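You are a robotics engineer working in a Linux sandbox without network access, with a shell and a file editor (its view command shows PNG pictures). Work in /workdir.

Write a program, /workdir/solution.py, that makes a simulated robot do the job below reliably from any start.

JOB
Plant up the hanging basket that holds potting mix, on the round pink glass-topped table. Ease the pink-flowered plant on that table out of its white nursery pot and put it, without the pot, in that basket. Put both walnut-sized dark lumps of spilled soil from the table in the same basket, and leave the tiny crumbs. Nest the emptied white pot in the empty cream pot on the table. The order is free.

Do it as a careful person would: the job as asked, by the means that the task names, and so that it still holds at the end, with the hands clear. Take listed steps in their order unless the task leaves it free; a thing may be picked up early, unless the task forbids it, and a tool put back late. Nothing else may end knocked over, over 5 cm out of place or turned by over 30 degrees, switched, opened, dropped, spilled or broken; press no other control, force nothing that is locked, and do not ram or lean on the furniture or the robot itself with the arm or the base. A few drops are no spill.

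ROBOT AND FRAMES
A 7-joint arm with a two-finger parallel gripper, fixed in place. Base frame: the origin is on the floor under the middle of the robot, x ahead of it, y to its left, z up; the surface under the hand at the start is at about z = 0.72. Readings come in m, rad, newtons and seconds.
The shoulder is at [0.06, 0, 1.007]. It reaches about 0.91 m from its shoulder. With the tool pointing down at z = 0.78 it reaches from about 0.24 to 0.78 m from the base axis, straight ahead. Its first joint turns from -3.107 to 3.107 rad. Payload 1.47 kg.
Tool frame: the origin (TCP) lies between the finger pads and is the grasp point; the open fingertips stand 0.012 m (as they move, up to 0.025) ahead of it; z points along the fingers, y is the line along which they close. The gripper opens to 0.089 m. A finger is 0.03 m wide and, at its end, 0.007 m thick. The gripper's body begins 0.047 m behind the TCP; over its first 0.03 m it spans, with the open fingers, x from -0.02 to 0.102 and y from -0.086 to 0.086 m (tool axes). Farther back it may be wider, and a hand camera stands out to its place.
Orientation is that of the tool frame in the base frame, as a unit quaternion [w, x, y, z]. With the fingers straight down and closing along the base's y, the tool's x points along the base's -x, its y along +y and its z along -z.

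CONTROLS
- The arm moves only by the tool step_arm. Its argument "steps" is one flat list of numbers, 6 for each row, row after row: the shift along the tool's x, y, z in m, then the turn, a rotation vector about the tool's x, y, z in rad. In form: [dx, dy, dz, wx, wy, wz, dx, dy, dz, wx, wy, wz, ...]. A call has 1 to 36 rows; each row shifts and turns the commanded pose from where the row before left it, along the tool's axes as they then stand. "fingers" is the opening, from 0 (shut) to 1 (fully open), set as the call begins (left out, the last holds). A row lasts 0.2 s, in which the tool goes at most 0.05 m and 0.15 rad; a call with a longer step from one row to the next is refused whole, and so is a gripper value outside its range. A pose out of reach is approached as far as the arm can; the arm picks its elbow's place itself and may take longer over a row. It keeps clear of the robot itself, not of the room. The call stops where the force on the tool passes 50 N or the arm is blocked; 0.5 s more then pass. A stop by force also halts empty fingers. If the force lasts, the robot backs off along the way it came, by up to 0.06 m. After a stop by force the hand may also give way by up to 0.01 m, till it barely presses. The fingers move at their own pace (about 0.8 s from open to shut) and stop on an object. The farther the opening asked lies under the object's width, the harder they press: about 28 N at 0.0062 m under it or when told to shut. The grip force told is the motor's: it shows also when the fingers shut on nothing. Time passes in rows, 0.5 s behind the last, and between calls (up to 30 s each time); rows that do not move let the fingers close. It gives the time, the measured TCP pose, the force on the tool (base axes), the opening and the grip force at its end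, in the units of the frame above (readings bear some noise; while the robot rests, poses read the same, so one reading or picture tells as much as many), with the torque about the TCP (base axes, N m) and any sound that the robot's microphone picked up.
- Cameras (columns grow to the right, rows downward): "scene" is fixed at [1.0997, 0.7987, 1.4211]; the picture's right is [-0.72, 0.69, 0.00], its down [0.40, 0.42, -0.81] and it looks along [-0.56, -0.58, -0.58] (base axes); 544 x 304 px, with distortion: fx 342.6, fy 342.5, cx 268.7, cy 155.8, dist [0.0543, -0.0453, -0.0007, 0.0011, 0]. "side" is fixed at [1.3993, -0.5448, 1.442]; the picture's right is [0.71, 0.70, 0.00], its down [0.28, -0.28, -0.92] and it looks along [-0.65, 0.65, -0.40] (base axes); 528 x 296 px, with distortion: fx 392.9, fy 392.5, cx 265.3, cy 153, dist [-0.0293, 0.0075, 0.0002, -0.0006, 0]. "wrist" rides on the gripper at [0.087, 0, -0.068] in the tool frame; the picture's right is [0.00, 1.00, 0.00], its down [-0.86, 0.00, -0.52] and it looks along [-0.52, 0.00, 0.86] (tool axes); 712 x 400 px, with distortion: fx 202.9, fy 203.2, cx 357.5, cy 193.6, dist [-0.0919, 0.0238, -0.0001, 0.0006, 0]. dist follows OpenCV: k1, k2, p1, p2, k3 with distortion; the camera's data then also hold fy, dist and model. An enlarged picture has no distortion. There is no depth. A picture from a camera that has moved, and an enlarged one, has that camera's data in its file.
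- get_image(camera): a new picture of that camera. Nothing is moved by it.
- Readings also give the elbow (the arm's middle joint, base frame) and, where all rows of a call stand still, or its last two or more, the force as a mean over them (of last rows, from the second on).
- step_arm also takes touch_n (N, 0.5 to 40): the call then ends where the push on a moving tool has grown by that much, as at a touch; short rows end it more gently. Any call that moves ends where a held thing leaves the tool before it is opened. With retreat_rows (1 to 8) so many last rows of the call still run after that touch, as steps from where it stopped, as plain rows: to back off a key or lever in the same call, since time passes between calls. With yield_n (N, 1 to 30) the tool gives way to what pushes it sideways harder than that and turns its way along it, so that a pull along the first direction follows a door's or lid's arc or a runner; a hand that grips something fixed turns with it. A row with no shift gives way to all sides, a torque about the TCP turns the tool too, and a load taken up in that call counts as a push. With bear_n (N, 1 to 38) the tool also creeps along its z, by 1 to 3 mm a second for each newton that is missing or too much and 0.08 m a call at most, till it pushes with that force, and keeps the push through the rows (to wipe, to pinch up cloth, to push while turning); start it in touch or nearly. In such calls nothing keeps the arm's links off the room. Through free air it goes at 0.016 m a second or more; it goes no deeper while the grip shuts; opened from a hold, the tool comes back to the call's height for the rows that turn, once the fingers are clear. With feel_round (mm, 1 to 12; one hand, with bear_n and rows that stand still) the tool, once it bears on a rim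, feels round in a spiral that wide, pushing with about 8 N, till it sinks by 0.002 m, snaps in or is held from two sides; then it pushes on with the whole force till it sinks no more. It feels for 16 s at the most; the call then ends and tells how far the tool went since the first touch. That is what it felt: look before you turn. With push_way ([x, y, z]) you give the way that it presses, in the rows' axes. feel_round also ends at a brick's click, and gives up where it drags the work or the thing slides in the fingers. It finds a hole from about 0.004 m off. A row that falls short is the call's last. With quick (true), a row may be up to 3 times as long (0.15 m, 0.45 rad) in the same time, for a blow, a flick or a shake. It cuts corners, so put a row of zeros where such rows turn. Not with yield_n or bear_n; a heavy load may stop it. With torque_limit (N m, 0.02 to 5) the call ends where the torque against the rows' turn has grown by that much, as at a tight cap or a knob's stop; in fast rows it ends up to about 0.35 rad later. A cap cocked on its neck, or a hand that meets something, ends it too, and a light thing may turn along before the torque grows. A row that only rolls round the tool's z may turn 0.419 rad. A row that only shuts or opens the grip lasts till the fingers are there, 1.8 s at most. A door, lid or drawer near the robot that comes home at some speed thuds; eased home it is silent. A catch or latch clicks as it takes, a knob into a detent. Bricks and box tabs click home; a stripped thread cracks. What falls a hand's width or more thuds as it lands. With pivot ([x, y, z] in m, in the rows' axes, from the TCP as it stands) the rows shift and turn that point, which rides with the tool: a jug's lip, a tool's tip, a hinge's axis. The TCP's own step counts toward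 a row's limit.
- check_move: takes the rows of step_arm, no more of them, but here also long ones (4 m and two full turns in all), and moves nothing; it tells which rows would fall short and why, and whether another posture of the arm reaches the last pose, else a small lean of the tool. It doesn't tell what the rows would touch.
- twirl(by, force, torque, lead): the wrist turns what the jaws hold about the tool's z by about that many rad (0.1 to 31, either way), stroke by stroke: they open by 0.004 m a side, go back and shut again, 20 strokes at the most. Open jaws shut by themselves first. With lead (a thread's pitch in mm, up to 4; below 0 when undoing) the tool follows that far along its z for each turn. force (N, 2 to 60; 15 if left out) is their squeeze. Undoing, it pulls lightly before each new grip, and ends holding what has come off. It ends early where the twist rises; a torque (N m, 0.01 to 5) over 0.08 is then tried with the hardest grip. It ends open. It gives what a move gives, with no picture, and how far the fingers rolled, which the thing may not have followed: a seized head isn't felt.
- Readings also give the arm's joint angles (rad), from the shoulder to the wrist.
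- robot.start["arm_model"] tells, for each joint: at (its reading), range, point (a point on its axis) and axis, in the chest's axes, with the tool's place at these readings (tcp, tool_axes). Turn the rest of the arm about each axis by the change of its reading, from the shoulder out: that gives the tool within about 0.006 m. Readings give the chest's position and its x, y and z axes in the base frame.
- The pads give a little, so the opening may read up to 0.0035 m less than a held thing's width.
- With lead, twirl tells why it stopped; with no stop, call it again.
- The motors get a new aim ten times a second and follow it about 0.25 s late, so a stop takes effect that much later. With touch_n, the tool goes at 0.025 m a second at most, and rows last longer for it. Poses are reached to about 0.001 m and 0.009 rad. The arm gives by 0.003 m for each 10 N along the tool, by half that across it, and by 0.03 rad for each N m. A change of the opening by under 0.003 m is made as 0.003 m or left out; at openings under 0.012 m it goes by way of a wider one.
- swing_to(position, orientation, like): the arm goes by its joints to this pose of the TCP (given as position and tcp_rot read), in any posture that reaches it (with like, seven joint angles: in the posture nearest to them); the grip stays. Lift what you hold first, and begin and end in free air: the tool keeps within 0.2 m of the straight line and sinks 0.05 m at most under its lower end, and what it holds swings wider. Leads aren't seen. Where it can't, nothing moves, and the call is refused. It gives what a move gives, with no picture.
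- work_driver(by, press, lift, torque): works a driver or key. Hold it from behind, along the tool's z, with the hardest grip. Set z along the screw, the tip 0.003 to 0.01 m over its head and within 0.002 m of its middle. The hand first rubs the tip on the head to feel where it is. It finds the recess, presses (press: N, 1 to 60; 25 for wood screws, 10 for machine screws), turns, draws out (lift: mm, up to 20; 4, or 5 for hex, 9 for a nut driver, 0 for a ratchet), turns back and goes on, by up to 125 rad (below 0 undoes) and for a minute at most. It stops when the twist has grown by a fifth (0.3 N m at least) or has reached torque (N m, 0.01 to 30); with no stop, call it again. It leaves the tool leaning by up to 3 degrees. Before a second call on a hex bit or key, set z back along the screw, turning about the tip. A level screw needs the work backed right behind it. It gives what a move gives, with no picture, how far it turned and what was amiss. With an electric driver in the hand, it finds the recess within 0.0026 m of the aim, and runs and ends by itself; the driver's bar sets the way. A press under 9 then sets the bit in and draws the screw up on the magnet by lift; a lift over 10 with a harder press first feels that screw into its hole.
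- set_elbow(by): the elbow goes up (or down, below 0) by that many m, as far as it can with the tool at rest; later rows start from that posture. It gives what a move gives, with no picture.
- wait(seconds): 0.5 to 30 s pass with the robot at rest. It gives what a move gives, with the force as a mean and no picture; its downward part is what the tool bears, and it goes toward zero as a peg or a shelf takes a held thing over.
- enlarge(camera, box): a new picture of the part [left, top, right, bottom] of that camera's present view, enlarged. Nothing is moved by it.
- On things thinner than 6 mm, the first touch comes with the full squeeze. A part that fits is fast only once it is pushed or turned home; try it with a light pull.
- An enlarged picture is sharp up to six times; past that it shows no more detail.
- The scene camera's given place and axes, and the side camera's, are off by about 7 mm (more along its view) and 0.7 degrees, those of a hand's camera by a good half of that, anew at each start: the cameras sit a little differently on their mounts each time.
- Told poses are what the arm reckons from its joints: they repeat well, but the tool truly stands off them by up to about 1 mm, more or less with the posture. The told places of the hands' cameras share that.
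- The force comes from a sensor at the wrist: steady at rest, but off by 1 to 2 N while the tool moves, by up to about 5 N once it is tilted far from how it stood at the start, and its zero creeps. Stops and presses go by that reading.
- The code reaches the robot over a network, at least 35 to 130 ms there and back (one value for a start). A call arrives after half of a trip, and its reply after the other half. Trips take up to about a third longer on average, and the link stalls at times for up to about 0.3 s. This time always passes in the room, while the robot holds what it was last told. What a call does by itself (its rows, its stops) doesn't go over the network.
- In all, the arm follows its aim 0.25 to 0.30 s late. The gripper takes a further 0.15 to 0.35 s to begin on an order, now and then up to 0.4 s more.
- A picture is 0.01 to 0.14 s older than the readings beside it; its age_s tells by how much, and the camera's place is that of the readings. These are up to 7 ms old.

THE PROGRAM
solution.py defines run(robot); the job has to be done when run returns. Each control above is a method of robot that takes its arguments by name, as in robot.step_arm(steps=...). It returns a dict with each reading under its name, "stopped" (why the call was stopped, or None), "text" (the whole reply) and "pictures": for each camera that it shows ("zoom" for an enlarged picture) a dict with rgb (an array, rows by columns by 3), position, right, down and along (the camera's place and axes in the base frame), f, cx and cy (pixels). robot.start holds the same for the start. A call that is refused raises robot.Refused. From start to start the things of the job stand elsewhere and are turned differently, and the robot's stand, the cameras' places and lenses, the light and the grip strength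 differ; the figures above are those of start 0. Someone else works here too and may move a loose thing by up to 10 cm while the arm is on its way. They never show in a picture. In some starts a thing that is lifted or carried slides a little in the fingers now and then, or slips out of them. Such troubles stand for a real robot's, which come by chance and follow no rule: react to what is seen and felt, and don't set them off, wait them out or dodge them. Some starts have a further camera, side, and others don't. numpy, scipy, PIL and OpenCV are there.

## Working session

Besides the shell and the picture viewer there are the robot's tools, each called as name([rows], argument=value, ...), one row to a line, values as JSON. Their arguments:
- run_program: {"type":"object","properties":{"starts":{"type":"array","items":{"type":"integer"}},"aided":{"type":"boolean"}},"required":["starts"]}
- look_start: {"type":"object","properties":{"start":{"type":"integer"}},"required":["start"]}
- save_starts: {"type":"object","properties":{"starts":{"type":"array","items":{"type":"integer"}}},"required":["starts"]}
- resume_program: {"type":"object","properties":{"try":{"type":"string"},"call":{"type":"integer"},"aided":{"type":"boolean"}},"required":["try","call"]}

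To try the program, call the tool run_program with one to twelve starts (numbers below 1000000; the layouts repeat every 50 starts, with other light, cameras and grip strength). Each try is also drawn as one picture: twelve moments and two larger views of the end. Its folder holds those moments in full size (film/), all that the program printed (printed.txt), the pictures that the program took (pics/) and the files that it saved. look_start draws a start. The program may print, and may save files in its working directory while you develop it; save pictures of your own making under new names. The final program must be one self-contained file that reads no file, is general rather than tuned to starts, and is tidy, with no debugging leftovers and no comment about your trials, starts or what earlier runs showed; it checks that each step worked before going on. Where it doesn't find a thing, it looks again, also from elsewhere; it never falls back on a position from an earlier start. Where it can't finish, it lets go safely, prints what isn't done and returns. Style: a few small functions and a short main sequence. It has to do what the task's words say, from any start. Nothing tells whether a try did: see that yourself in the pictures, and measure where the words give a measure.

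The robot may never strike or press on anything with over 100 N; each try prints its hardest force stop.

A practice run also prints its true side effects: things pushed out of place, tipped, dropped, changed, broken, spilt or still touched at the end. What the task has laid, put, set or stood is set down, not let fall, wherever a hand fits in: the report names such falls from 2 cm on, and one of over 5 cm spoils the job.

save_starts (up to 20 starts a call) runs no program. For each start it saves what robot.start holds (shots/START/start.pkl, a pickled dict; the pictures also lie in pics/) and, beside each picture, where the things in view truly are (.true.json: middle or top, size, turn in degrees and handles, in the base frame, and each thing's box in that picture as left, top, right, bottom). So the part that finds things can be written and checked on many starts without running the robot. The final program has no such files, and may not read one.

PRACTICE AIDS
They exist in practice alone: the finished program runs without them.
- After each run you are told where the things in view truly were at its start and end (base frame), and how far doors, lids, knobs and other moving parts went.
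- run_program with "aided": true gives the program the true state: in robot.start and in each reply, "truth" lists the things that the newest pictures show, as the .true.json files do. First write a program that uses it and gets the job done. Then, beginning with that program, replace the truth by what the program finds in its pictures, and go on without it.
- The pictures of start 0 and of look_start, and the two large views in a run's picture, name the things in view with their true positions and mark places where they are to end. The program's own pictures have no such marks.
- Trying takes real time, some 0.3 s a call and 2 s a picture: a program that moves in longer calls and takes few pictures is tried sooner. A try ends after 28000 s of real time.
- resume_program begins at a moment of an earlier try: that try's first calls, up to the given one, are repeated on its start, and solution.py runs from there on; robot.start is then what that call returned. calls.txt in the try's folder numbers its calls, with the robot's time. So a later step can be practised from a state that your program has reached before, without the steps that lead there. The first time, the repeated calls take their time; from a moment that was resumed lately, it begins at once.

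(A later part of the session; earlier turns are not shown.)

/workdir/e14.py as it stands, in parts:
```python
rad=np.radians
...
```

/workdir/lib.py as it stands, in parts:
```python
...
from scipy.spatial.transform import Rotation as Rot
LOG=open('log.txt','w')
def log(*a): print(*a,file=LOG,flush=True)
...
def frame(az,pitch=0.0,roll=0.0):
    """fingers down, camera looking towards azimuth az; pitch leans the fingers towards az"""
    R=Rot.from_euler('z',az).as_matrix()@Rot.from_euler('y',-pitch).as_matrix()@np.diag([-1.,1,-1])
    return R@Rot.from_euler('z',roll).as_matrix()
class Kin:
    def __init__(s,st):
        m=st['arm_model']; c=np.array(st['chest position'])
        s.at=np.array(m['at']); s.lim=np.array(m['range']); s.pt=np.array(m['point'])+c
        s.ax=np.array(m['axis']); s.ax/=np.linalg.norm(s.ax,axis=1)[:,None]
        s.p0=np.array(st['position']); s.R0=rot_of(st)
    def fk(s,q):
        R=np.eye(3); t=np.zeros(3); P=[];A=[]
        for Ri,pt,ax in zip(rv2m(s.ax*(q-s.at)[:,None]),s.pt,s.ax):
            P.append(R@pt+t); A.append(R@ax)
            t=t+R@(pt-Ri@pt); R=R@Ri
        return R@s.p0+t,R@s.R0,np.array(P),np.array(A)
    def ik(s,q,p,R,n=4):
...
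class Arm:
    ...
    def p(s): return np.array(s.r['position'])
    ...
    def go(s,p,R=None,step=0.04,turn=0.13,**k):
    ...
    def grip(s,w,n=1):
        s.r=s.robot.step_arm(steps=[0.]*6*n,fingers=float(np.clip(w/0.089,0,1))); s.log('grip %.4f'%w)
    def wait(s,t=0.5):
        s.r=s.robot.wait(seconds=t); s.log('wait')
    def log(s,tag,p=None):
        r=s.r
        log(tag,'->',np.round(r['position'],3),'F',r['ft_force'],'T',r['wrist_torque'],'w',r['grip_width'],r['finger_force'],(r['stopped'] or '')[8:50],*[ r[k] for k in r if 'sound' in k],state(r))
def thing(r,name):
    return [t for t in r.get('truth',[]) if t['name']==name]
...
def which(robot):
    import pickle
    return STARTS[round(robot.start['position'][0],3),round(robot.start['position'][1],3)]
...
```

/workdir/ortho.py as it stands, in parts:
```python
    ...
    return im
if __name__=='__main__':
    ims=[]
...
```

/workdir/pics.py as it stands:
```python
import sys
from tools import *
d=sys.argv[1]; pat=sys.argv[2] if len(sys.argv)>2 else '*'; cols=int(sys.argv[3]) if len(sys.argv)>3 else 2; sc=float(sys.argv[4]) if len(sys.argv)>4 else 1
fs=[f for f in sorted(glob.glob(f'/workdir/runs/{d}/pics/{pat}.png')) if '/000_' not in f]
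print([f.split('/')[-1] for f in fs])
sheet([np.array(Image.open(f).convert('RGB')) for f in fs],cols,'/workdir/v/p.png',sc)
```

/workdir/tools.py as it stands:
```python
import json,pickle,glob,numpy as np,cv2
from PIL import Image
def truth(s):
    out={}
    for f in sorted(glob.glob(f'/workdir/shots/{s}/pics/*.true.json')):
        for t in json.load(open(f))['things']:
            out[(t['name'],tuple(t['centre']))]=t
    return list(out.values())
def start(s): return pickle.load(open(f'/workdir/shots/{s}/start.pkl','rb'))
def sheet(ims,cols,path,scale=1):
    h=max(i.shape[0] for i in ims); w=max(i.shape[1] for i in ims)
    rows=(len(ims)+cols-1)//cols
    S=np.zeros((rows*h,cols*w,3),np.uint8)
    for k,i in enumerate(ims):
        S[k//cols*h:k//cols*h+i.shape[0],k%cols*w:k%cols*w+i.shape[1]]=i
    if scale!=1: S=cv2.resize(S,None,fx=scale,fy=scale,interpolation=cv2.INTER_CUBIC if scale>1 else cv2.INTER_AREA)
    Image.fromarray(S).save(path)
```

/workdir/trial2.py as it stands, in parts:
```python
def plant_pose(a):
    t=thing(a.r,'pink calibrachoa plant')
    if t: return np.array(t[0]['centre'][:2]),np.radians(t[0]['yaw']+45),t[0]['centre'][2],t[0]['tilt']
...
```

View /workdir/v/p.png

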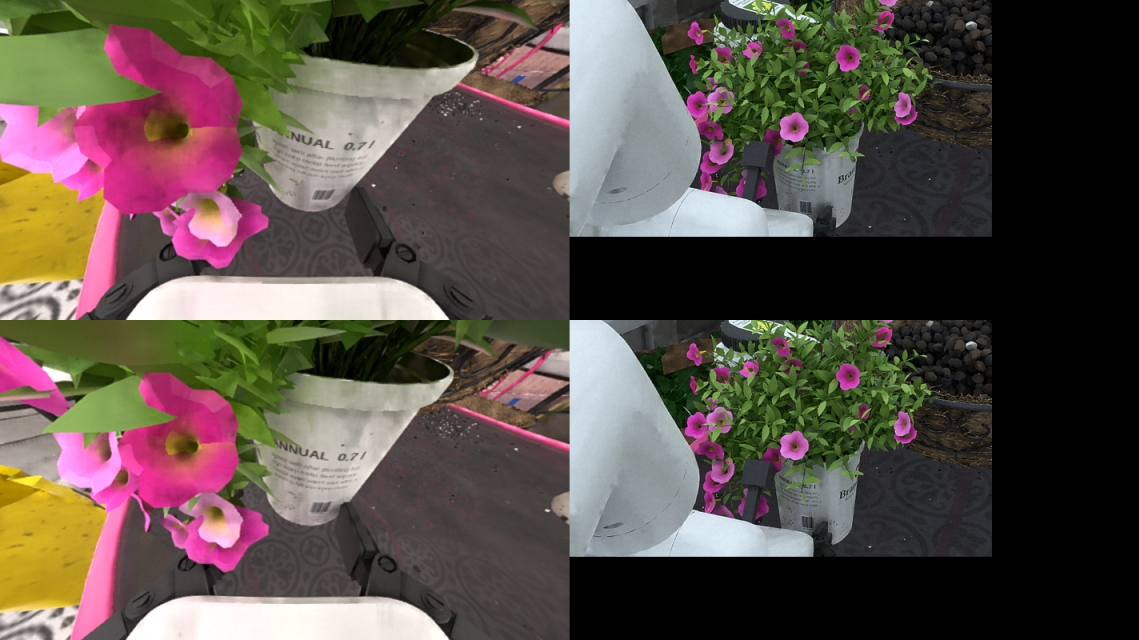

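```bash
cd /workdir; cat > kin1.py <<'E'
from tools import *
src=open('lib.py').read().replace("open('log.txt','w')","open('/dev/null','w')"); exec(src)
st=start(32); K=Kin(st); rad=np.radians
def sols(p,R,n=60,seed=0):
    g=np.random.default_rng(seed); out=[]
    for i in range(n):
        q=g.uniform(np.maximum(K.lim[:,0],-3),np.minimum(K.lim[:,1],3))
        q,e=K.ik(q,p,R,40); q=(q+np.pi)%(2*np.pi)-np.pi
        if e<1e-3 and (q>K.lim[:,0]).all() and (q<K.lim[:,1]).all(): out.append(q)
    return out
if __name__=='__main__':
    print(K.lim.tolist()); print(np.round(K.pt,3)); print(st['position'])
    for az in (55,70,90,110):
        R=frame(rad(az),rad(72),np.pi); u=R[:,2]
        print('az',az)
        S=sols(np.array([0.413,0.158,0.75])-0.04*u,R,80)
        for q in sorted(S,key=lambda q:q[2]):
            P=K.fk(q)[2]
            if P[3][2]>0.95 and abs(q[2])<1.8: print('  ',np.round(q,2),'elbow',np.round(P[3],2),'w',np.round(P[5],2))
E
python3 kin1.py
```

```text
[[-3.05433, 3.05433], [-2.02458, 2.05949], [-3.05433, 3.05433], [-0.05236, 3.15905], [-3.05433, 3.05433], [-1.65806, 3.10669], [-3.05433, 3.05433]]
[[ 0.06   0.     1.007]
 [ 0.06   0.     1.007]
 [ 0.014 -0.041  1.293]
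 [ 0.052 -0.007  1.304]
 [ 0.296  0.216  1.425]
 [ 0.296  0.216  1.425]
 [ 0.352  0.267  1.328]]
[0.3517, 0.2671, 1.1779]
az 55
   [ 1.21  1.03 -1.03  2.9   2.52  2.07 -2.68] elbow [0.2  0.23 1.13] w [ 0.24 -0.03  0.9 ]
   [ 1.1   0.89 -1.01  2.88  2.38  1.96 -2.8 ] elbow [0.21 0.2  1.17] w [ 0.25 -0.03  0.91]
   [ 1.09  0.88 -1.01  2.88  2.37  1.95 -2.81] elbow [0.21 0.2  1.17] w [ 0.25 -0.03  0.91]
   [ 0.9   0.7  -0.92  2.86  2.23  1.79 -2.94] elbow [0.23 0.14 1.21] w [ 0.26 -0.04  0.91]
   [ 0.83  0.65 -0.88  2.85  2.19  1.74 -2.98] elbow [0.23 0.12 1.22] w [ 0.26 -0.04  0.91]
   [ 0.74  0.6  -0.82  2.84  2.15  1.68 -3.01] elbow [0.23 0.1  1.23] w [ 0.26 -0.04  0.91]
   [ 0.69  0.57 -0.78  2.84  2.13  1.65 -3.03] elbow [0.23 0.09 1.23] w [ 0.26 -0.04  0.91]
   [ 0.62  0.54 -0.73  2.84  2.11  1.61 -3.05] elbow [0.23 0.08 1.24] w [ 0.26 -0.04  0.91]
   [-0.62  1.06  0.15  2.67 -1.26 -1.24 -0.63] elbow [ 0.29 -0.16  1.11] w [ 0.21 -0.06  0.78]
   [-1.57  1.39  0.58  2.78 -1.24 -0.39 -1.09] elbow [ 0.09 -0.3   1.02] w [ 0.2  -0.04  0.81]
   [-1.6   1.41  0.59  2.8  -1.2  -0.36 -1.15] elbow [ 0.08 -0.3   1.01] w [ 0.19 -0.03  0.81]
   [-1.82  1.62  0.64  2.6  -2.12 -0.06 -0.32] elbow [ 0.02 -0.29  0.95] w [ 0.22 -0.07  0.77]
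   [-1.79  1.61  0.68  2.56 -2.3  -0.1  -0.08] elbow [ 0.03 -0.29  0.96] w [ 0.24 -0.08  0.77]
   [-1.77  1.48  0.73  2.91 -0.57 -0.25 -1.74] elbow [ 0.04 -0.3   0.99] w [ 0.2  -0.02  0.85]
   [-1.76  1.6   0.73  2.51 -2.57 -0.12  0.25] elbow [ 0.04 -0.29  0.96] w [ 0.26 -0.09  0.77]
   [-1.1   0.59  0.77  2.77  1.87  0.89  2.95] elbow [ 0.18 -0.16  1.23] w [ 0.28 -0.05  0.91]
   [-1.8   1.5   0.81  2.93 -0.26 -0.24 -1.99] elbow [ 0.03 -0.3   0.99] w [ 0.21 -0.02  0.87]
   [-1.17  0.63  0.83  2.77  1.86  0.84  2.94] elbow [ 0.17 -0.17  1.22] w [ 0.28 -0.06  0.91]
   [-1.24  0.68  0.88  2.77  1.85  0.78  2.92] elbow [ 0.17 -0.18  1.21] w [ 0.28 -0.06  0.91]
   [-1.33  0.76  0.95  2.76  1.83  0.69  2.89] elbow [ 0.16 -0.21  1.2 ] w [ 0.29 -0.06  0.91]
   [-1.42  0.86  1.01  2.75  1.81  0.58  2.85] elbow [ 0.14 -0.23  1.18] w [ 0.29 -0.06  0.91]
   [-1.42  0.87  1.01  2.75  1.81  0.57  2.85] elbow [ 0.14 -0.23  1.18] w [ 0.29 -0.06  0.91]
az 70
   [ 0.96  1.04 -1.09  2.67  2.05  2.1  -2.88] elbow [0.25 0.19 1.14] w [ 0.31 -0.07  0.91]
   [ 0.95  1.01 -1.08  2.67  2.03  2.08 -2.89] elbow [0.25 0.19 1.14] w [ 0.31 -0.07  0.91]
   [ 0.94  1.01 -1.08  2.67  2.03  2.08 -2.9 ] elbow [0.25 0.18 1.14] w [ 0.31 -0.07  0.91]
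   [ 0.9   0.94 -1.05  2.66  1.98  2.01 -2.93] elbow [0.25 0.17 1.16] w [ 0.31 -0.07  0.91]
   [ 0.64  0.69 -0.85  2.64  1.83  1.74 -3.01] elbow [0.25 0.1  1.21] w [ 0.32 -0.07  0.91]
   [ 0.48  0.59 -0.7   2.64  1.77  1.61 -3.04] elbow [0.25 0.06 1.23] w [ 0.32 -0.07  0.91]
   [ 0.46  0.58 -0.69  2.64  1.77  1.6  -3.04] elbow [0.25 0.06 1.23] w [ 0.32 -0.07  0.91]
   [ 0.3   0.53 -0.54  2.63  1.73  1.51 -3.05] elbow [0.25 0.03 1.24] w [ 0.32 -0.07  0.91]
   [-0.02  1.07 -0.32  2.4  -1.41 -1.58 -0.25] elbow [ 0.34 -0.02  1.1 ] w [ 0.29 -0.11  0.77]
   [-0.36  1.01 -0.07  2.41 -1.55 -1.31 -0.29] elbow [ 0.32 -0.1   1.12] w [ 0.29 -0.11  0.77]
   [-1.09  1.16  0.48  2.37 -1.96 -0.72 -0.12] elbow [ 0.21 -0.24  1.08] w [ 0.3  -0.12  0.77]
   [-1.21  1.23  0.58  2.34 -2.11 -0.61  0.  ] elbow [ 0.19 -0.26  1.06] w [ 0.31 -0.12  0.77]
   [-1.37  1.37  0.75  2.27 -2.51 -0.47  0.38] elbow [ 0.15 -0.28  1.03] w [ 0.34 -0.13  0.77]
   [-1.17  0.68  0.83  2.64  1.41  0.78 -3.05] elbow [ 0.18 -0.18  1.21] w [ 0.32 -0.07  0.91]
   [-1.2   0.7   0.86  2.64  1.39  0.75 -3.04] elbow [ 0.17 -0.19  1.21] w [ 0.32 -0.07  0.91]
   [-1.82  1.48  0.89  2.74 -0.57  0.21 -1.68] elbow [ 0.03 -0.3   1.  ] w [ 0.25 -0.07  0.85]
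   [-1.46  1.48  0.91  2.23 -2.96 -0.43  0.86] elbow [ 0.13 -0.29  1.  ] w [ 0.37 -0.13  0.79]
   [-1.29  0.76  0.93  2.64  1.34  0.67 -3.02] elbow [ 0.16 -0.2   1.2 ] w [ 0.32 -0.07  0.91]
   [-1.42  0.9   1.03  2.66  1.22  0.53 -2.96] elbow [ 0.14 -0.24  1.17] w [ 0.32 -0.07  0.91]
   [-1.42  0.91  1.03  2.66  1.22  0.52 -2.96] elbow [ 0.14 -0.24  1.17] w [ 0.31 -0.07  0.91]
   [-1.46  0.96  1.06  2.66  1.16  0.46 -2.93] elbow [ 0.13 -0.25  1.15] w [ 0.31 -0.07  0.91]
   [-1.69  1.29  1.07  2.75  0.4   0.19 -2.38] elbow [ 0.07 -0.29  1.06] w [ 0.28 -0.06  0.89]
   [-1.52  1.05  1.09  2.68  1.04  0.38 -2.85] elbow [ 0.12 -0.26  1.13] w [ 0.31 -0.07  0.91]
   [-1.58  1.14  1.11  2.7   0.88  0.3  -2.74] elbow [ 0.1  -0.28  1.11] w [ 0.3  -0.07  0.91]
az 90
   [ 1.03  1.62 -1.28  2.4   2.16  2.64 -2.78] elbow [0.25 0.22 0.98] w [ 0.39 -0.09  0.91]
   [ 0.98  1.48 -1.25  2.38  2.01  2.52 -2.87] elbow [0.26 0.22 1.02] w [ 0.39 -0.09  0.91]
   [ 0.93  1.34 -1.2   2.36  1.88  2.39 -2.93] elbow [0.27 0.2  1.06] w [ 0.4  -0.09  0.91]
   [ 0.84  1.16 -1.12  2.35  1.75  2.22 -2.98] elbow [0.28 0.18 1.1 ] w [ 0.4  -0.09  0.91]
   [ 0.78  1.06 -1.06  2.35  1.69  2.11 -2.99] elbow [0.28 0.16 1.13] w [ 0.4  -0.09  0.91]
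   [ 0.76  1.03 -1.04  2.35  1.67  2.08 -3.  ] elbow [0.28 0.15 1.14] w [ 0.4  -0.09  0.91]
   [ 0.58  0.83 -0.85  2.35  1.54  1.85 -3.  ] elbow [0.28 0.1  1.18] w [ 0.4  -0.09  0.91]
   [ 0.41  0.71 -0.68  2.35  1.46  1.7  -3.  ] elbow [0.28 0.06 1.2 ] w [ 0.4  -0.09  0.91]
   [ 0.39  0.7  -0.66  2.35  1.45  1.68 -2.99] elbow [0.28 0.05 1.2 ] w [ 0.4  -0.09  0.91]
   [ 0.26  0.64 -0.52  2.35  1.4   1.59 -2.98] elbow [0.27 0.03 1.21] w [ 0.4  -0.09  0.91]
   [-0.12  1.09 -0.24  2.02 -1.8  -1.47 -0.01] elbow [ 0.34 -0.05  1.1 ] w [ 0.41 -0.14  0.77]
   [-0.74  1.14  0.39  1.95 -2.28 -1.02  0.3 ] elbow [ 0.29 -0.18  1.08] w [ 0.44 -0.14  0.77]
   [-0.93  1.25  0.62  1.91 -2.56 -0.9   0.53] elbow [ 0.26 -0.22  1.06] w [ 0.45 -0.14  0.78]
   [-0.94  1.26  0.63  1.91 -2.57 -0.89  0.54] elbow [ 0.26 -0.22  1.06] w [ 0.45 -0.13  0.78]
   [-1.12  0.79  0.82  2.42  0.83  0.86 -2.68] elbow [ 0.2  -0.19  1.19] w [ 0.38 -0.09  0.9 ]
   [-1.25  0.9   0.92  2.44  0.67  0.77 -2.57] elbow [ 0.18 -0.22  1.16] w [ 0.37 -0.09  0.9 ]
   [-1.29  0.95  0.95  2.44  0.6   0.74 -2.52] elbow [ 0.17 -0.23  1.15] w [ 0.37 -0.1   0.9 ]
   [-1.38  1.05  1.01  2.46  0.43  0.68 -2.39] elbow [ 0.15 -0.26  1.13] w [ 0.36 -0.1   0.89]
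   [-1.53  1.27  1.05  2.48  0.02  0.62 -2.09] elbow [ 0.12 -0.28  1.07] w [ 0.35 -0.1   0.87]
   [-1.63  1.45  1.06  2.47 -0.32  0.65 -1.84] elbow [ 0.09 -0.3   1.02] w [ 0.34 -0.11  0.86]
az 110
   [ 0.69  1.14 -1.02  2.02  1.46  2.17 -3.05] elbow [0.3  0.14 1.11] w [ 0.49 -0.08  0.91]
   [ 0.59  1.01 -0.89  2.02  1.37  2.03 -3.03] elbow [0.3  0.11 1.14] w [ 0.49 -0.08  0.91]
   [ 0.55  0.97 -0.84  2.03  1.34  1.98 -3.02] elbow [0.3  0.1  1.14] w [ 0.49 -0.08  0.91]
   [ 0.41  0.86 -0.67  2.04  1.24  1.84 -2.98] elbow [0.3  0.07 1.17] w [ 0.49 -0.08  0.91]
   [ 0.38  0.84 -0.64  2.04  1.23  1.82 -2.98] elbow [0.3  0.06 1.17] w [ 0.49 -0.08  0.91]
   [ 0.14  0.74 -0.37  2.05  1.11  1.65 -2.91] elbow [0.29 0.01 1.19] w [ 0.48 -0.08  0.91]
   [ 0.14  0.74 -0.36  2.05  1.1   1.64 -2.91] elbow [0.29 0.01 1.19] w [ 0.48 -0.08  0.91]
   [-0.2   1.21 -0.04  1.57 -2.19 -1.49  0.29] elbow [ 0.35 -0.06  1.06] w [ 0.53 -0.11  0.77]
   [-0.61  1.32  0.55  1.5  -2.7  -1.25  0.67] elbow [ 0.32 -0.15  1.03] w [ 0.56 -0.1   0.78]
   [-0.69  1.38  0.69  1.48 -2.84 -1.22  0.78] elbow [ 0.31 -0.16  1.02] w [ 0.56 -0.1   0.79]
   [-1.    0.95  0.81  2.14  0.41  1.09 -2.44] elbow [ 0.23 -0.2   1.15] w [ 0.45 -0.1   0.89]
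   [-0.76  1.46  0.83  1.48 -3.   -1.2   0.91] elbow [ 0.3  -0.18  1.01] w [ 0.57 -0.09  0.79]
   [-1.08  1.03  0.89  2.14  0.29  1.06 -2.35] elbow [ 0.22 -0.22  1.13] w [ 0.45 -0.1   0.89]
   [-1.08  1.03  0.89  2.14  0.29  1.06 -2.35] elbow [ 0.22 -0.22  1.13] w [ 0.45 -0.1   0.89]
   [-1.24  1.22  1.02  2.15  0.02  1.02 -2.13] elbow [ 0.2  -0.25  1.08] w [ 0.44 -0.11  0.88]
   [-1.29  1.31  1.06  2.15 -0.09  1.02 -2.05] elbow [ 0.18 -0.27  1.06] w [ 0.44 -0.11  0.87]
   [-1.31  1.35  1.08  2.15 -0.15  1.03 -2.  ] elbow [ 0.18 -0.27  1.05] w [ 0.44 -0.11  0.87]
   [-1.35  1.41  1.11  2.15 -0.23  1.04 -1.94] elbow [ 0.17 -0.28  1.03] w [ 0.44 -0.11  0.87]
   [-0.89  1.64  1.12  1.48  2.93 -1.2   1.19] elbow [ 0.28 -0.2   0.97] w [ 0.58 -0.08  0.81]
   [-0.89  1.64  1.12  1.48  2.92 -1.2   1.2 ] elbow [ 0.28 -0.2   0.96] w [ 0.58 -0.08  0.81]
   [-0.9   1.67  1.17  1.48  2.87 -1.21  1.24] elbow [ 0.28 -0.2   0.96] w [ 0.58 -0.08  0.82]
```

```bash
cd /workdir
cat > e15.py <<'E'
rad=np.radians
def quat(R):
    x,y,z,w=Rot.from_matrix(R).as_quat(); return [float(v) for v in (w,x,y,z)]
def swing(a,p,R,like):
    a.r=a.robot.swing_to(position=[float(v) for v in p],orientation=quat(R),like=[float(v) for v in like]); a.log('swing'); log(a.q)
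def side(a,az,b,h,send,roll=-50):
    P=plant_pose(a)[0]
    az=rad(az); R=frame(az,rad(90-b),np.pi); Rr=frame(az,rad(90-b),np.pi+rad(roll)); u=np.array([np.cos(az),np.sin(az),0]); p=np.r_[P,0.72+h]
    log('SIDE',np.degrees(az),b,h)
    a.go(p-0.17*u+[0,0,0.1],R,fingers=0.0)
    a.go(p-0.15*u+[0,0,0.03],Rr); log(a.q)
    a.go(p-0.075*u+[0,0,0.005],Rr,step=0.02)
    a.go(p-0.075*u,R,turn=0.08); log(a.q)
    a.grip(0.089,1)
    for s in np.arange(0.06,send-0.001,-0.01): a.go(p-s*u,R,step=0.004)
    log(a.q)
    return P,u,R
def run(robot):
    a=Arm(robot); k=which(robot)
    a.go([0.42,-0.12,1.15],frame(rad(-90)))
    swing(a,[0.38,-0.05,1.05],frame(rad(70),rad(80),np.pi),[-0.5,0.3,0,1.9,-1.55,-1.2,-0.29])
    P,u,R=side(a,70 if k==32 else 55,17,0.032,0.0)
    robot.get_image(camera='wrist'); robot.enlarge(camera='side',box=[170,140,310,230] if k==32 else [200,100,340,190])
    a.grip(0.082,1); a.wait(); a.grip(0.076,1); a.wait()
    a.go(a.p+[0,0,0.03],R,step=0.01); a.wait()
    robot.get_image(camera='wrist'); robot.enlarge(camera='side',box=[170,140,310,230] if k==32 else [200,100,340,190])
E
cat lib.py trial2.py e15.py > solution.py
```

```text
(no output)
```

run_program(starts=[32], aided=true)

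```text
start 32: the program ran to its end; ended at 36 s after 24 calls; force stops 0; side effects: pink main shoots1 is still touched; pink main shoots2 is still touched; picture: runs/026_start32/film.png
truly, at the start (base frame, m): pink calibrachoa plant middle [0.413, 0.158, 0.776], turned -45.0 degrees; planted hanging basket middle [0.679, 0.379, 0.798], turned -35.0 degrees; soil clod middle [0.461, -0.002, 0.736], turned 84.0 degrees; soil clod middle [0.616, -0.016, 0.732], turned -16.0 degrees; pink calibrachoa nursery pot middle [0.413, 0.158, 0.781], turned -165.0 degrees; spare nursery pot middle [0.707, 0.057, 0.781], turned -45.0 degrees; pink calibrachoa shoots middle [0.412, 0.221, 0.901], turned to 0.2 degrees (shut 0.0, open -50.0); plant label middle [0.417, 0.374, 0.89], turned 51.0 degrees; pink calibrachoa shoots middle [0.473, 0.154, 0.904], turned to 0.1 degrees (shut 0.0, open -50.0); pink calibrachoa shoots middle [0.343, 0.167, 0.874], turned to 0.2 degrees (shut 0.0, open -50.0); plant food jar lid middle [0.395, 0.393, 0.88], turned -39.0 degrees; pink calibrachoa shoots middle [0.419, 0.096, 0.896], turned to 0.1 degrees (shut 0.0, open -50.0); plant food jar middle [0.395, 0.393, 0.803], turned -39.0 degrees
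truly, at the end (base frame, m): pink calibrachoa plant middle [0.435, 0.199, 0.784], turned -39.0 degrees; planted hanging basket middle [0.679, 0.379, 0.798], turned -35.0 degrees; soil clod middle [0.461, -0.002, 0.736], turned 84.0 degrees; soil clod middle [0.616, -0.016, 0.732], turned -16.0 degrees; pink calibrachoa nursery pot middle [0.436, 0.201, 0.789], turned -168.0 degrees; spare nursery pot middle [0.707, 0.057, 0.781], turned -45.0 degrees; soil crumb middle [0.382, 0.219, 0.725], turned -45.0 degrees; pink calibrachoa shoots middle [0.397, 0.204, 0.901], turned to -7.4 degrees (shut 0.0, open -50.0); pink calibrachoa shoots middle [0.476, 0.143, 0.899], turned to 0.0 degrees (shut 0.0, open -50.0); soil crumb middle [0.336, 0.272, 0.725], turned -45.0 degrees; pink calibrachoa shoots middle [0.506, 0.205, 0.909], turned to -14.8 degrees (shut 0.0, open -50.0); pink calibrachoa shoots middle [0.455, 0.266, 0.905], turned to 0.5 degrees (shut 0.0, open -50.0); soil crumb middle [0.339, 0.305, 0.724], turned -45.0 degrees; plant food jar middle [0.395, 0.393, 0.803], turned -39.0 degrees; plant label middle [0.417, 0.374, 0.89], turned 51.0 degrees; plant food jar lid middle [0.395, 0.393, 0.88], turned -39.0 degrees
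truly, parts that move: pink calibrachoa shoots turns from 0 (shut) to -50 (open) degrees: 0.2 at the start, 0.2 to 0.2 on the way, 0.2 at the end; pink calibrachoa shoots turns from 0 (shut) to -50 (open) degrees: 0.1 at the start, 0.1 to 0.1 on the way, 0.1 at the end; pink calibrachoa shoots turns from 0 (shut) to -50 (open) degrees: 0.2 at the start, 0.2 to 0.2 on the way, 0.2 at the end; pink calibrachoa shoots turns from 0 (shut) to -50 (open) degrees: 0.1 at the start, 0.1 to 0.1 on the way, 0.1 at the end; pink calibrachoa shoots turns from 0 (shut) to -50 (open) degrees: 0.2 at the start, -0.9 to 0.2 on the way, -0.9 at the end; pink calibrachoa shoots turns from 0 (shut) to -50 (open) degrees: -1 at the start, -1 to -1 on the way, -1 at the end; pink calibrachoa shoots turns from 0 (shut) to -50 (open) degrees: 0.1 at the start, 0.1 to 0.1 on the way, 0.1 at the end; pink calibrachoa shoots turns from 0 (shut) to -50 (open) degrees: 0.2 at the start, 0.2 to 0.2 on the way, 0.2 at the end
```

```bash
cd /workdir; cut -c1-200 runs/026_start32/log.txt; python3 pics.py 026_start32 '*' 2 0.8
```

```text
go -> [ 0.42  -0.12   1.151] F [-0.2, 0.3, 0.0] T [-0.06, -0.02, 0.0] w 0.0887 0.1  | pl [0.413, 0.158, 0.776] y-45 t0 pot [0.413, 0.158, 0.781] t0 sh 0.1 0.2 0.2 0.1
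swing -> [ 0.38 -0.05  1.05] F [0.0, 0.3, -0.3] T [0.04, -0.01, -0.02] w 0.0887 0.1  | pl [0.413, 0.158, 0.776] y-45 t0 pot [0.413, 0.158, 0.781] t0 sh 0.1 0.2 0.2 0.1
[-1.15   0.36   0.339  2.189 -2.131 -1.611  0.588]
SIDE 70.0 17 0.032
go -> [ 0.355 -0.002  0.852] F [0.3, 0.2, 0.4] T [-0.06, 0.03, 0.03] w 0.0 21.8  | pl [0.413, 0.158, 0.776] y-45 t0 pot [0.413, 0.158, 0.781] t0 sh 0.1 0.2 0.2 0.1
go -> [0.362 0.017 0.782] F [0.4, 0.2, 0.5] T [-0.09, 0.04, 0.05] w 0.0 22.6  | pl [0.413, 0.158, 0.776] y-45 t0 pot [0.413, 0.158, 0.781] t0 sh 0.1 0.2 0.2 0.1
[-1.267  1.051  0.407  2.255 -2.321 -0.929 -0.726]
go -> [0.386 0.087 0.757] F [0.5, 0.4, 0.3] T [-0.06, 0.04, 0.06] w 0.0 22.6  | pl [0.413, 0.158, 0.776] y-45 t0 pot [0.413, 0.158, 0.781] t0 sh 0.1 0.2 0.2 0.1
go -> [0.387 0.088 0.753] F [0.3, 0.0, 0.0] T [0.0, 0.02, 0.04] w 0.0 22.3  | pl [0.418, 0.156, 0.776] y-34 t0 pot [0.416, 0.157, 0.781] t0 sh 0.1 0.2 0.2 -1.0
[-1.037  1.131  0.347  2.321 -2.    -0.862 -0.124]
grip 0.0890 -> [0.387 0.088 0.753] F [0.4, 0.1, 0.0] T [-0.01, 0.03, 0.04] w 0.0887 0.0  | pl [0.418, 0.156, 0.776] y-34 t0 pot [0.416, 0.157, 0.781] t0 sh 0.1 0.2 -0.9 -1.0
go -> [0.393 0.1   0.752] F [0.4, -1.6, 2.0] T [-0.17, -0.06, 0.1] w 0.0887 0.0  | pl [0.42, 0.157, 0.777] y-33 t1 pot [0.417, 0.157, 0.782] t1 sh 0.2 0.2 -1.3 -2.1
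go -> [0.396 0.112 0.752] F [0.4, 0.2, 0.1] T [-0.04, 0.03, 0.04] w 0.0887 0.1  | pl [0.43, 0.172, 0.776] y-35 t0 pot [0.427, 0.171, 0.781] t0 sh 0.2 0.2 -2.9 -0.4
go -> [0.399 0.12  0.752] F [0.1, -0.7, -0.4] T [0.07, -0.04, 0.1] w 0.0887 0.0  | pl [0.431, 0.173, 0.777] y-35 t1 pot [0.428, 0.172, 0.782] t1 sh 0.2 0.2 -2.8 -1.9
go -> [0.403 0.13  0.752] F [-0.4, -0.7, -0.3] T [0.05, -0.08, 0.04] w 0.0887 0.1  | pl [0.434, 0.178, 0.778] y-38 t4 pot [0.432, 0.177, 0.783] t4 sh 0.2 0.2 0.7 -0.9
go -> [0.406 0.139 0.752] F [-0.5, -0.2, -0.3] T [0.0, -0.04, 0.04] w 0.0887 0.0  | pl [0.437, 0.182, 0.779] y-40 t6 pot [0.435, 0.181, 0.784] t5 sh 0.3 0.2 2.2 -1.0
go -> [0.409 0.149 0.752] F [0.3, -0.3, -0.7] T [0.06, -0.05, 0.04] w 0.0887 0.0  | pl [0.439, 0.186, 0.779] y-40 t5 pot [0.437, 0.185, 0.784] t5 sh 0.3 0.2 -0.3 -2.8
go -> [0.413 0.158 0.752] F [-0.4, -0.8, -1.1] T [0.07, -0.08, -0.02] w 0.0887 0.0  | pl [0.443, 0.195, 0.779] y-40 t5 pot [0.441, 0.194, 0.784] t5 sh -0.1 0.2 -0.4 -2.9
[-1.011  1.236  0.504  2.363 -1.806 -0.693 -0.257]
grip 0.0820 -> [0.413 0.158 0.752] F [-1.2, -1.0, -1.3] T [0.05, -0.09, -0.03] w 0.0819 0.7  | pl [0.442, 0.198, 0.779] y-38 t4 pot [0.44, 0.199, 0.784] t4 sh -1.4 0.2 -1.3 -3.7
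wait -> [0.413 0.158 0.752] F [-1.3, -1.0, -1.5] T [0.03, -0.09, -0.04] w 0.0819 0.3  | pl [0.442, 0.198, 0.779] y-38 t4 pot [0.441, 0.199, 0.784] t4 sh -1.5 0.2 -1.3 -3.8
grip 0.0760 -> [0.413 0.158 0.752] F [0.4, -0.6, -0.5] T [0.01, -0.07, -0.07] w 0.0763 0.8  | pl [0.441, 0.2, 0.779] y-37 t4 pot [0.44, 0.201, 0.784] t4 sh -1.6 0.3 -1.5 -4.3
wait -> [0.413 0.158 0.752] F [-0.7, -0.7, -0.2] T [0.05, -0.11, 0.0] w 0.076 0.3  | pl [0.441, 0.2, 0.779] y-37 t4 pot [0.44, 0.202, 0.783] t3 sh -1.7 0.3 -2.0 -4.2
go -> [0.412 0.156 0.78 ] F [-4.6, -5.0, -3.5] T [0.14, -0.19, -0.16] w 0.0763 1.2  | pl [0.435, 0.199, 0.784] y-39 t14 pot [0.436, 0.201, 0.789] t14 sh -14.6 0.5 -7.4 0.0
wait -> [0.412 0.156 0.78 ] F [-4.2, -4.5, -3.5] T [0.1, -0.15, -0.15] w 0.0763 1.2  | pl [0.435, 0.199, 0.784] y-39 t14 pot [0.436, 0.201, 0.789] t14 sh -14.8 0.5 -7.4 0.0
['019_wrist.png', '020_zoom.png', '028_wrist.png', '029_zoom.png']
```

View /workdir/v/p.png

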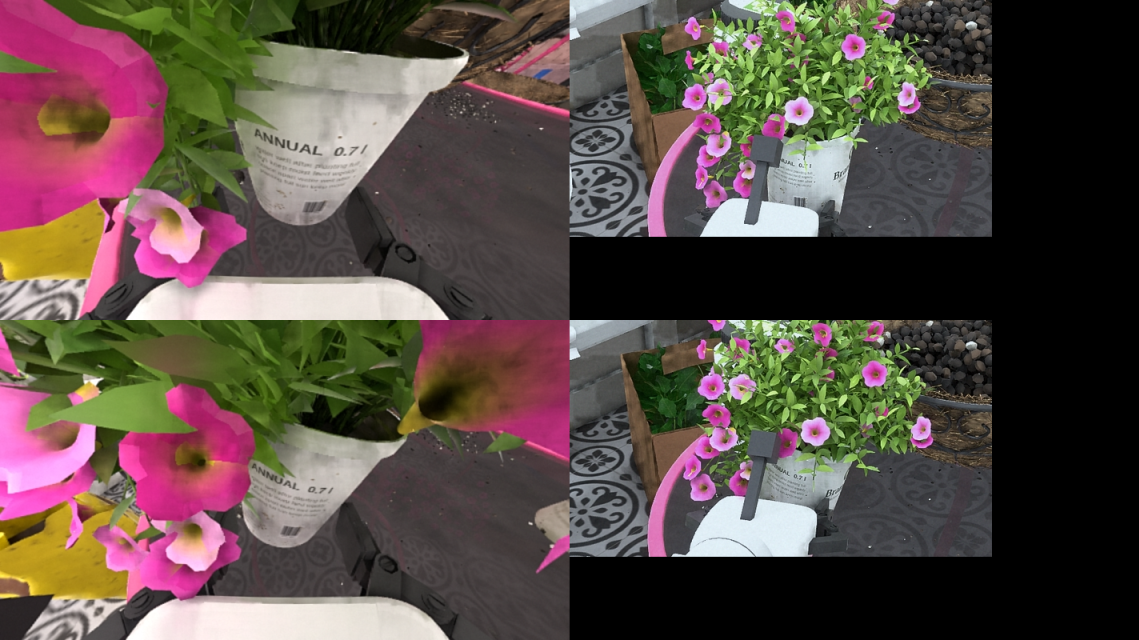

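```bash
cd /workdir
python3 - <<'E'
s=open('e15.py').read()
s=s.replace("roll=-50","roll=50").replace("70 if k==32 else 55,17,0.032,0.0","100 if k==32 else 120,17,0.032,0.0").replace("frame(rad(70),rad(80),np.pi)","frame(rad(90),rad(80),np.pi)").replace("[0.38,-0.05,1.05]","[0.45,-0.05,1.0]")
open('e15.py','w').write(s)
E
cat lib.py trial2.py e15.py > solution.py
```

```text
(no output)
```

run_program(starts=[32], aided=true)

```text
start 32: the program ran to its end; ended at 36 s after 24 calls; force stops 0; side effects: soil crumb tipped; pink main pot tipped; label on jar on the floor; soil clod broken; label on jar was pushed out of place; food jar was pushed out of place; picture: runs/027_start32/film.png
truly, at the start (base frame, m): pink calibrachoa plant middle [0.413, 0.158, 0.776], turned -45.0 degrees; planted hanging basket middle [0.679, 0.379, 0.798], turned -35.0 degrees; soil clod middle [0.461, -0.002, 0.736], turned 84.0 degrees; soil clod middle [0.616, -0.016, 0.732], turned -16.0 degrees; pink calibrachoa nursery pot middle [0.413, 0.158, 0.781], turned -165.0 degrees; spare nursery pot middle [0.707, 0.057, 0.781], turned -45.0 degrees; pink calibrachoa shoots middle [0.412, 0.221, 0.901], turned to 0.2 degrees (shut 0.0, open -50.0); plant label middle [0.417, 0.374, 0.89], turned 51.0 degrees; pink calibrachoa shoots middle [0.473, 0.154, 0.904], turned to 0.1 degrees (shut 0.0, open -50.0); pink calibrachoa shoots middle [0.343, 0.167, 0.874], turned to 0.2 degrees (shut 0.0, open -50.0); plant food jar lid middle [0.395, 0.393, 0.88], turned -39.0 degrees; pink calibrachoa shoots middle [0.419, 0.096, 0.896], turned to 0.1 degrees (shut 0.0, open -50.0); plant food jar middle [0.395, 0.393, 0.803], turned -39.0 degrees
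truly, at the end (base frame, m): planted hanging basket middle [0.679, 0.379, 0.798], turned -35.0 degrees; soil clod middle [0.469, 0.056, 0.734], turned 96.0 degrees; soil clod middle [0.616, -0.016, 0.732], turned -16.0 degrees; pink calibrachoa nursery pot middle [0.404, 0.208, 0.783], turned -170.0 degrees; spare nursery pot middle [0.707, 0.057, 0.781], turned -45.0 degrees; soil crumb middle [0.322, 0.209, 0.724], turned -45.0 degrees; soil crumb middle [0.326, 0.242, 0.724], turned -45.0 degrees; soil crumb middle [0.336, 0.272, 0.725], turned -45.0 degrees; pink calibrachoa shoots middle [0.325, 0.294, 0.804], turned to -3.3 degrees (shut 0.0, open -50.0); pink calibrachoa shoots middle [0.382, 0.281, 0.888], turned to -1.4 degrees (shut 0.0, open -50.0); pink calibrachoa shoots middle [0.444, 0.316, 0.856], turned to 0.5 degrees (shut 0.0, open -50.0); pink calibrachoa shoots middle [0.392, 0.345, 0.798], turned to -9.6 degrees (shut 0.0, open -50.0); basket hanger cord middle [0.498, 0.392, 0.723]; plant food jar middle [0.447, 0.447, 0.809], turned -49.0 degrees; plant food jar lid middle [0.443, 0.447, 0.885], turned -49.0 degrees; basket hanger hook middle [0.481, 0.474, 0.723], turned 15.0 degrees
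truly, parts that move: pink calibrachoa shoots turns from 0 (shut) to -50 (open) degrees: 0.2 at the start, 0.2 to 0.2 on the way, 0.2 at the end; pink calibrachoa shoots turns from 0 (shut) to -50 (open) degrees: 0.1 at the start, 0.1 to 0.1 on the way, 0.1 at the end; pink calibrachoa shoots turns from 0 (shut) to -50 (open) degrees: 0.2 at the start, 0.2 to 0.2 on the way, 0.2 at the end; pink calibrachoa shoots turns from 0 (shut) to -50 (open) degrees: 0.1 at the start, -7.7 to 0.1 on the way, -7.7 at the end; pink calibrachoa shoots turns from 0 (shut) to -50 (open) degrees: -12 at the start, -12 to -12 on the way, -12 at the end; pink calibrachoa shoots turns from 0 (shut) to -50 (open) degrees: 0.2 at the start, 0.2 to 0.2 on the way, 0.2 at the end; pink calibrachoa shoots turns from 0 (shut) to -50 (open) degrees: -13.7 at the start, -13.7 to -13.7 on the way, -13.7 at the end; pink calibrachoa shoots turns from 0 (shut) to -50 (open) degrees: 0.1 at the start, 0.1 to 0.1 on the way, 0.1 at the end
```

```bash
cd /workdir; cut -c1-200 runs/027_start32/log.txt | tail -n +5; python3 pics.py 027_start32 '*' 2 0.8
```

```text
go -> [ 0.442 -0.009  0.852] F [0.8, 0.6, 1.0] T [-0.16, 0.01, 0.11] w 0.0 18.9  | pl [0.413, 0.158, 0.776] y-45 t0 pot [0.413, 0.158, 0.781] t0 sh 0.1 0.2 0.2 0.1
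go -> [0.439 0.01  0.782] F [0.2, 1.1, 0.7] T [-0.14, -0.01, 0.06] w 0.0 22.7  | pl [0.413, 0.158, 0.776] y-45 t0 pot [0.413, 0.158, 0.781] t0 sh 0.1 0.2 0.2 0.1
[-0.782  1.281  0.44   1.443 -2.635 -1.395  1.489]
go -> [0.429 0.082 0.764] F [2.7, -3.8, 19.2] T [-1.27, -0.47, 0.08] w 0.0 22.7  | pl [0.413, 0.158, 0.776] y-45 t0 pot [0.413, 0.158, 0.781] t0 sh 0.1 0.2 0.2 0.1
   SHORT 0.008 0.039 [-0.752, 1.25, 0.501, 1.635, -2.608, -1.169, 1.443] time_s: 14.5 position: [0.4291, 0.0824, 0.7644] tcp_rot: [-0.559, 0.736, 0.348, 0.157] ft_force: [2.7, -3.8, 19.2] wrist_torque
go -> [0.423 0.086 0.749] F [-4.7, -0.2, 13.4] T [-1.32, -0.23, -0.38] w 0.0 22.4  | pl [0.413, 0.158, 0.776] y-45 t0 pot [0.413, 0.158, 0.781] t0 sh 0.1 0.2 0.2 0.1
[-0.799  1.332  0.555  1.618 -2.672 -1.143  0.623]
grip 0.0890 -> [0.422 0.086 0.749] F [0.7, 0.8, 0.7] T [-0.13, 0.02, 0.11] w 0.0887 0.0  | pl [0.413, 0.158, 0.776] y-45 t0 pot [0.413, 0.158, 0.781] t0 sh 0.1 0.2 0.2 -0.4
go -> [0.424 0.097 0.75 ] F [0.5, -2.1, 6.7] T [-0.77, -0.07, 0.02] w 0.0887 0.0  | pl [0.413, 0.158, 0.776] y-45 t0 pot [0.413, 0.158, 0.781] t0 sh 0.1 0.2 0.2 -2.6
go -> [0.422 0.11  0.751] F [0.6, 0.8, 2.8] T [-0.17, -0.1, 0.08] w 0.0887 0.0  | pl [0.413, 0.158, 0.776] y-45 t0 pot [0.413, 0.158, 0.781] t0 sh 0.1 0.2 0.2 -7.7
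go -> [0.419 0.118 0.752] F [0.4, 0.8, -0.1] T [-0.02, 0.02, 0.1] w 0.0887 0.0  | pl [0.413, 0.158, 0.776] y-46 t0 pot [0.413, 0.158, 0.781] t0 sh 0.1 0.2 0.2 -12.0
go -> [0.419 0.129 0.751] F [0.7, 0.5, 0.2] T [-0.03, 0.04, 0.11] w 0.0887 0.1  | pl [0.412, 0.159, 0.777] y-47 t1 pot [0.413, 0.158, 0.781] t0 sh 0.1 0.2 0.2 -13.7
go -> [0.416 0.138 0.752] F [0.8, 0.3, 0.2] T [-0.02, 0.03, 0.13] w 0.0887 0.1  | pl [0.411, 0.16, 0.777] y-49 t2 pot [0.412, 0.159, 0.782] t1 sh 0.1 0.2 0.2 -15.0
go -> [0.415 0.149 0.752] F [0.6, 0.8, -0.3] T [-0.02, 0.03, 0.11] w 0.0887 0.2  | pl [0.41, 0.183, 0.776] y-53 t0 pot [0.411, 0.183, 0.781] t0 sh 0.2 0.2 0.2 -13.7
go -> [0.412 0.157 0.752] F [0.7, 0.5, 0.4] T [-0.07, 0.03, 0.13] w 0.0887 0.0  | pl [0.409, 0.184, 0.777] y-55 t1 pot [0.41, 0.183, 0.781] t0 sh 0.3 0.2 0.2 -14.1
[-0.742  1.326  0.621  1.738 -2.625 -0.991  0.597]
grip 0.0820 -> [0.414 0.158 0.752] F [1.2, 0.3, 0.6] T [-0.03, 0.01, 0.09] w 0.0828 1.4  | pl [0.408, 0.185, 0.776] y-54 t0 pot [0.409, 0.184, 0.781] t0 sh 0.3 0.3 0.2 -15.4
wait -> [0.414 0.158 0.752] F [1.2, 0.5, 0.7] T [-0.02, 0.01, 0.09] w 0.0825 1.2  | pl [0.408, 0.185, 0.776] y-54 t0 pot [0.408, 0.184, 0.781] t0 sh 0.3 0.3 0.2 -15.4
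grip 0.0760 -> [0.414 0.158 0.752] F [0.3, 1.0, 0.9] T [-0.04, 0.01, 0.08] w 0.0796 10.8  | pl [0.408, 0.185, 0.776] y-54 t0 pot [0.408, 0.185, 0.781] t0 sh 0.3 0.3 0.2 -15.4
wait -> [0.414 0.158 0.752] F [0.5, 1.1, 1.0] T [-0.04, 0.02, 0.09] w 0.0796 10.8  | pl [0.408, 0.185, 0.776] y-54 t0 pot [0.408, 0.185, 0.781] t0 sh 0.3 0.3 0.2 -15.3
go -> [0.413 0.158 0.782] F [0.2, 0.9, -3.2] T [-0.29, -0.01, 0.15] w 0.0784 9.1  | pl [0.406, 0.195, 0.792] y-45 t40 pot [0.406, 0.196, 0.797] t40 sh 0.2 -9.0 0.3 0.3
wait -> [0.413 0.158 0.783] F [0.8, 1.9, 2.9] T [-0.05, -0.04, 0.03] w 0.0775 5.8  | pl [0.404, 0.205, 0.779] y-29 t62 pot [0.404, 0.208, 0.783] t62 sh 0.5 -9.7 -3.5 -1.4
['019_wrist.png', '020_zoom.png', '028_wrist.png', '029_zoom.png']
```

View /workdir/v/p.png

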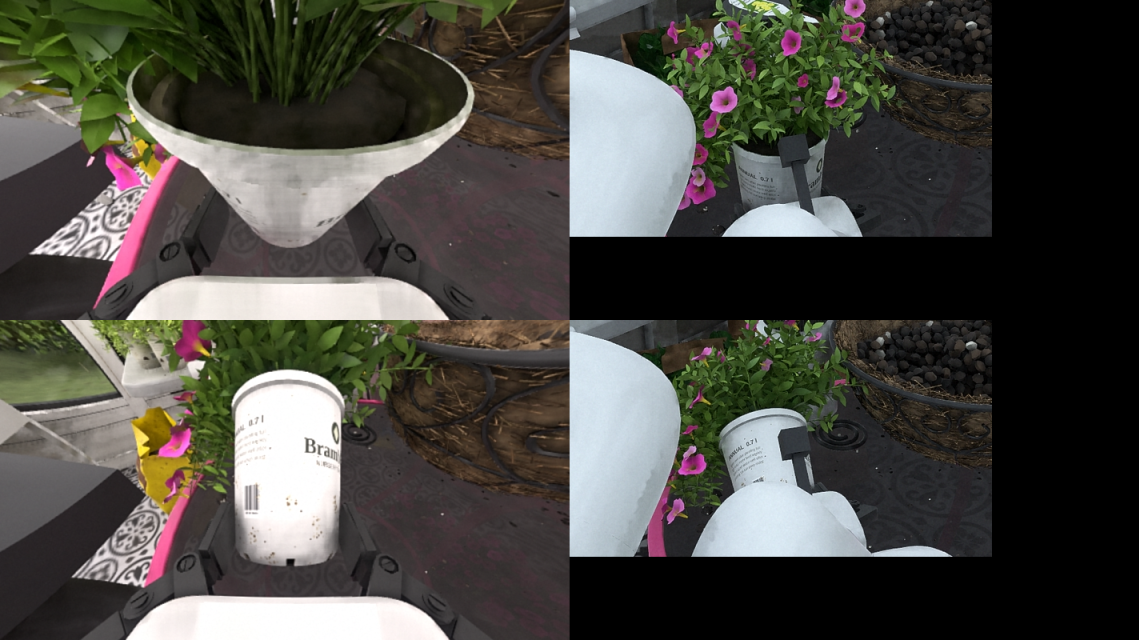

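```bash
cd /workdir
cat > com.py <<'E'
rad=np.radians; EZ=np.array([0,0,1.])
def quat(R):
    x,y,z,w=Rot.from_matrix(R).as_quat(); return [float(v) for v in (w,x,y,z)]
def dirv(az): return np.array([np.cos(az),np.sin(az),0])
def poses(a,P,**k):
    P=[(a.p,a.R)]+list(P)
    rows=[np.r_[s[1].T@(e[0]-s[0]),Rot.from_matrix(s[1].T@e[1]).as_rotvec()] for s,e in zip(P,P[1:])]
    for i in range(0,len(rows),36):
        a.r=a.robot.step_arm(steps=[float(v) for r in rows[i:i+36] for v in r],**k); a.log('poses')
        if a.r['stopped']: break
def squeeze(a,w,f):
    while w>0.012:
        w-=0.0031; a.grip(w,1)
        if a.r['finger_force']>f: break
    return w
E
cat > e16.py <<'E'
def run(robot):
    a=Arm(robot)
    B=np.array(thing(a.r,'planted hanging basket')[0]['centre'])
    cl=thing(a.r,'soil clod')
    a.go(np.r_[B[:2]-[0.0,0.06],1.12],frame(rad(100),rad(0))); robot.enlarge(camera='wrist',box=[200,0,520,260])
    for i,c in enumerate(cl):
        az=rad(c['yaw'])
        az=min((az,az+np.pi),key=lambda t:abs((t-rad(150)+np.pi)%(2*np.pi)-np.pi))
        R=frame(az); p=np.r_[c['centre'][:2],0.745]
        a.go(np.r_[p[:2],1.08],R,fingers=0.7); a.go(p+[0,0,0.05],R); a.go(p,R,step=0.01)
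        squeeze(a,0.05,3); a.wait()
        a.go(np.r_[p[:2],1.05],R)
        q=np.r_[B[:2]+0.09*dirv(rad(-60 if i else 130))[:2],1.05]; R=frame(rad(100),rad(0))
        a.go(q,R); a.go(q-[0,0,0.17],R); a.go(q-[0,0,0.28],R,step=0.004,touch_n=1.5)
        a.grip(a.r['grip_width']+0.012); a.go(q,R)
    a.go(np.r_[B[:2]-[0.0,0.06],1.12],frame(rad(100),rad(0))); robot.enlarge(camera='wrist',box=[200,0,520,260])
    a.go([0.45,0.16,1.12],frame(rad(-45))); robot.get_image(camera='side'); a.wait()
E
cat lib.py trial2.py com.py e16.py > solution.py
```

```text
(no output)
```

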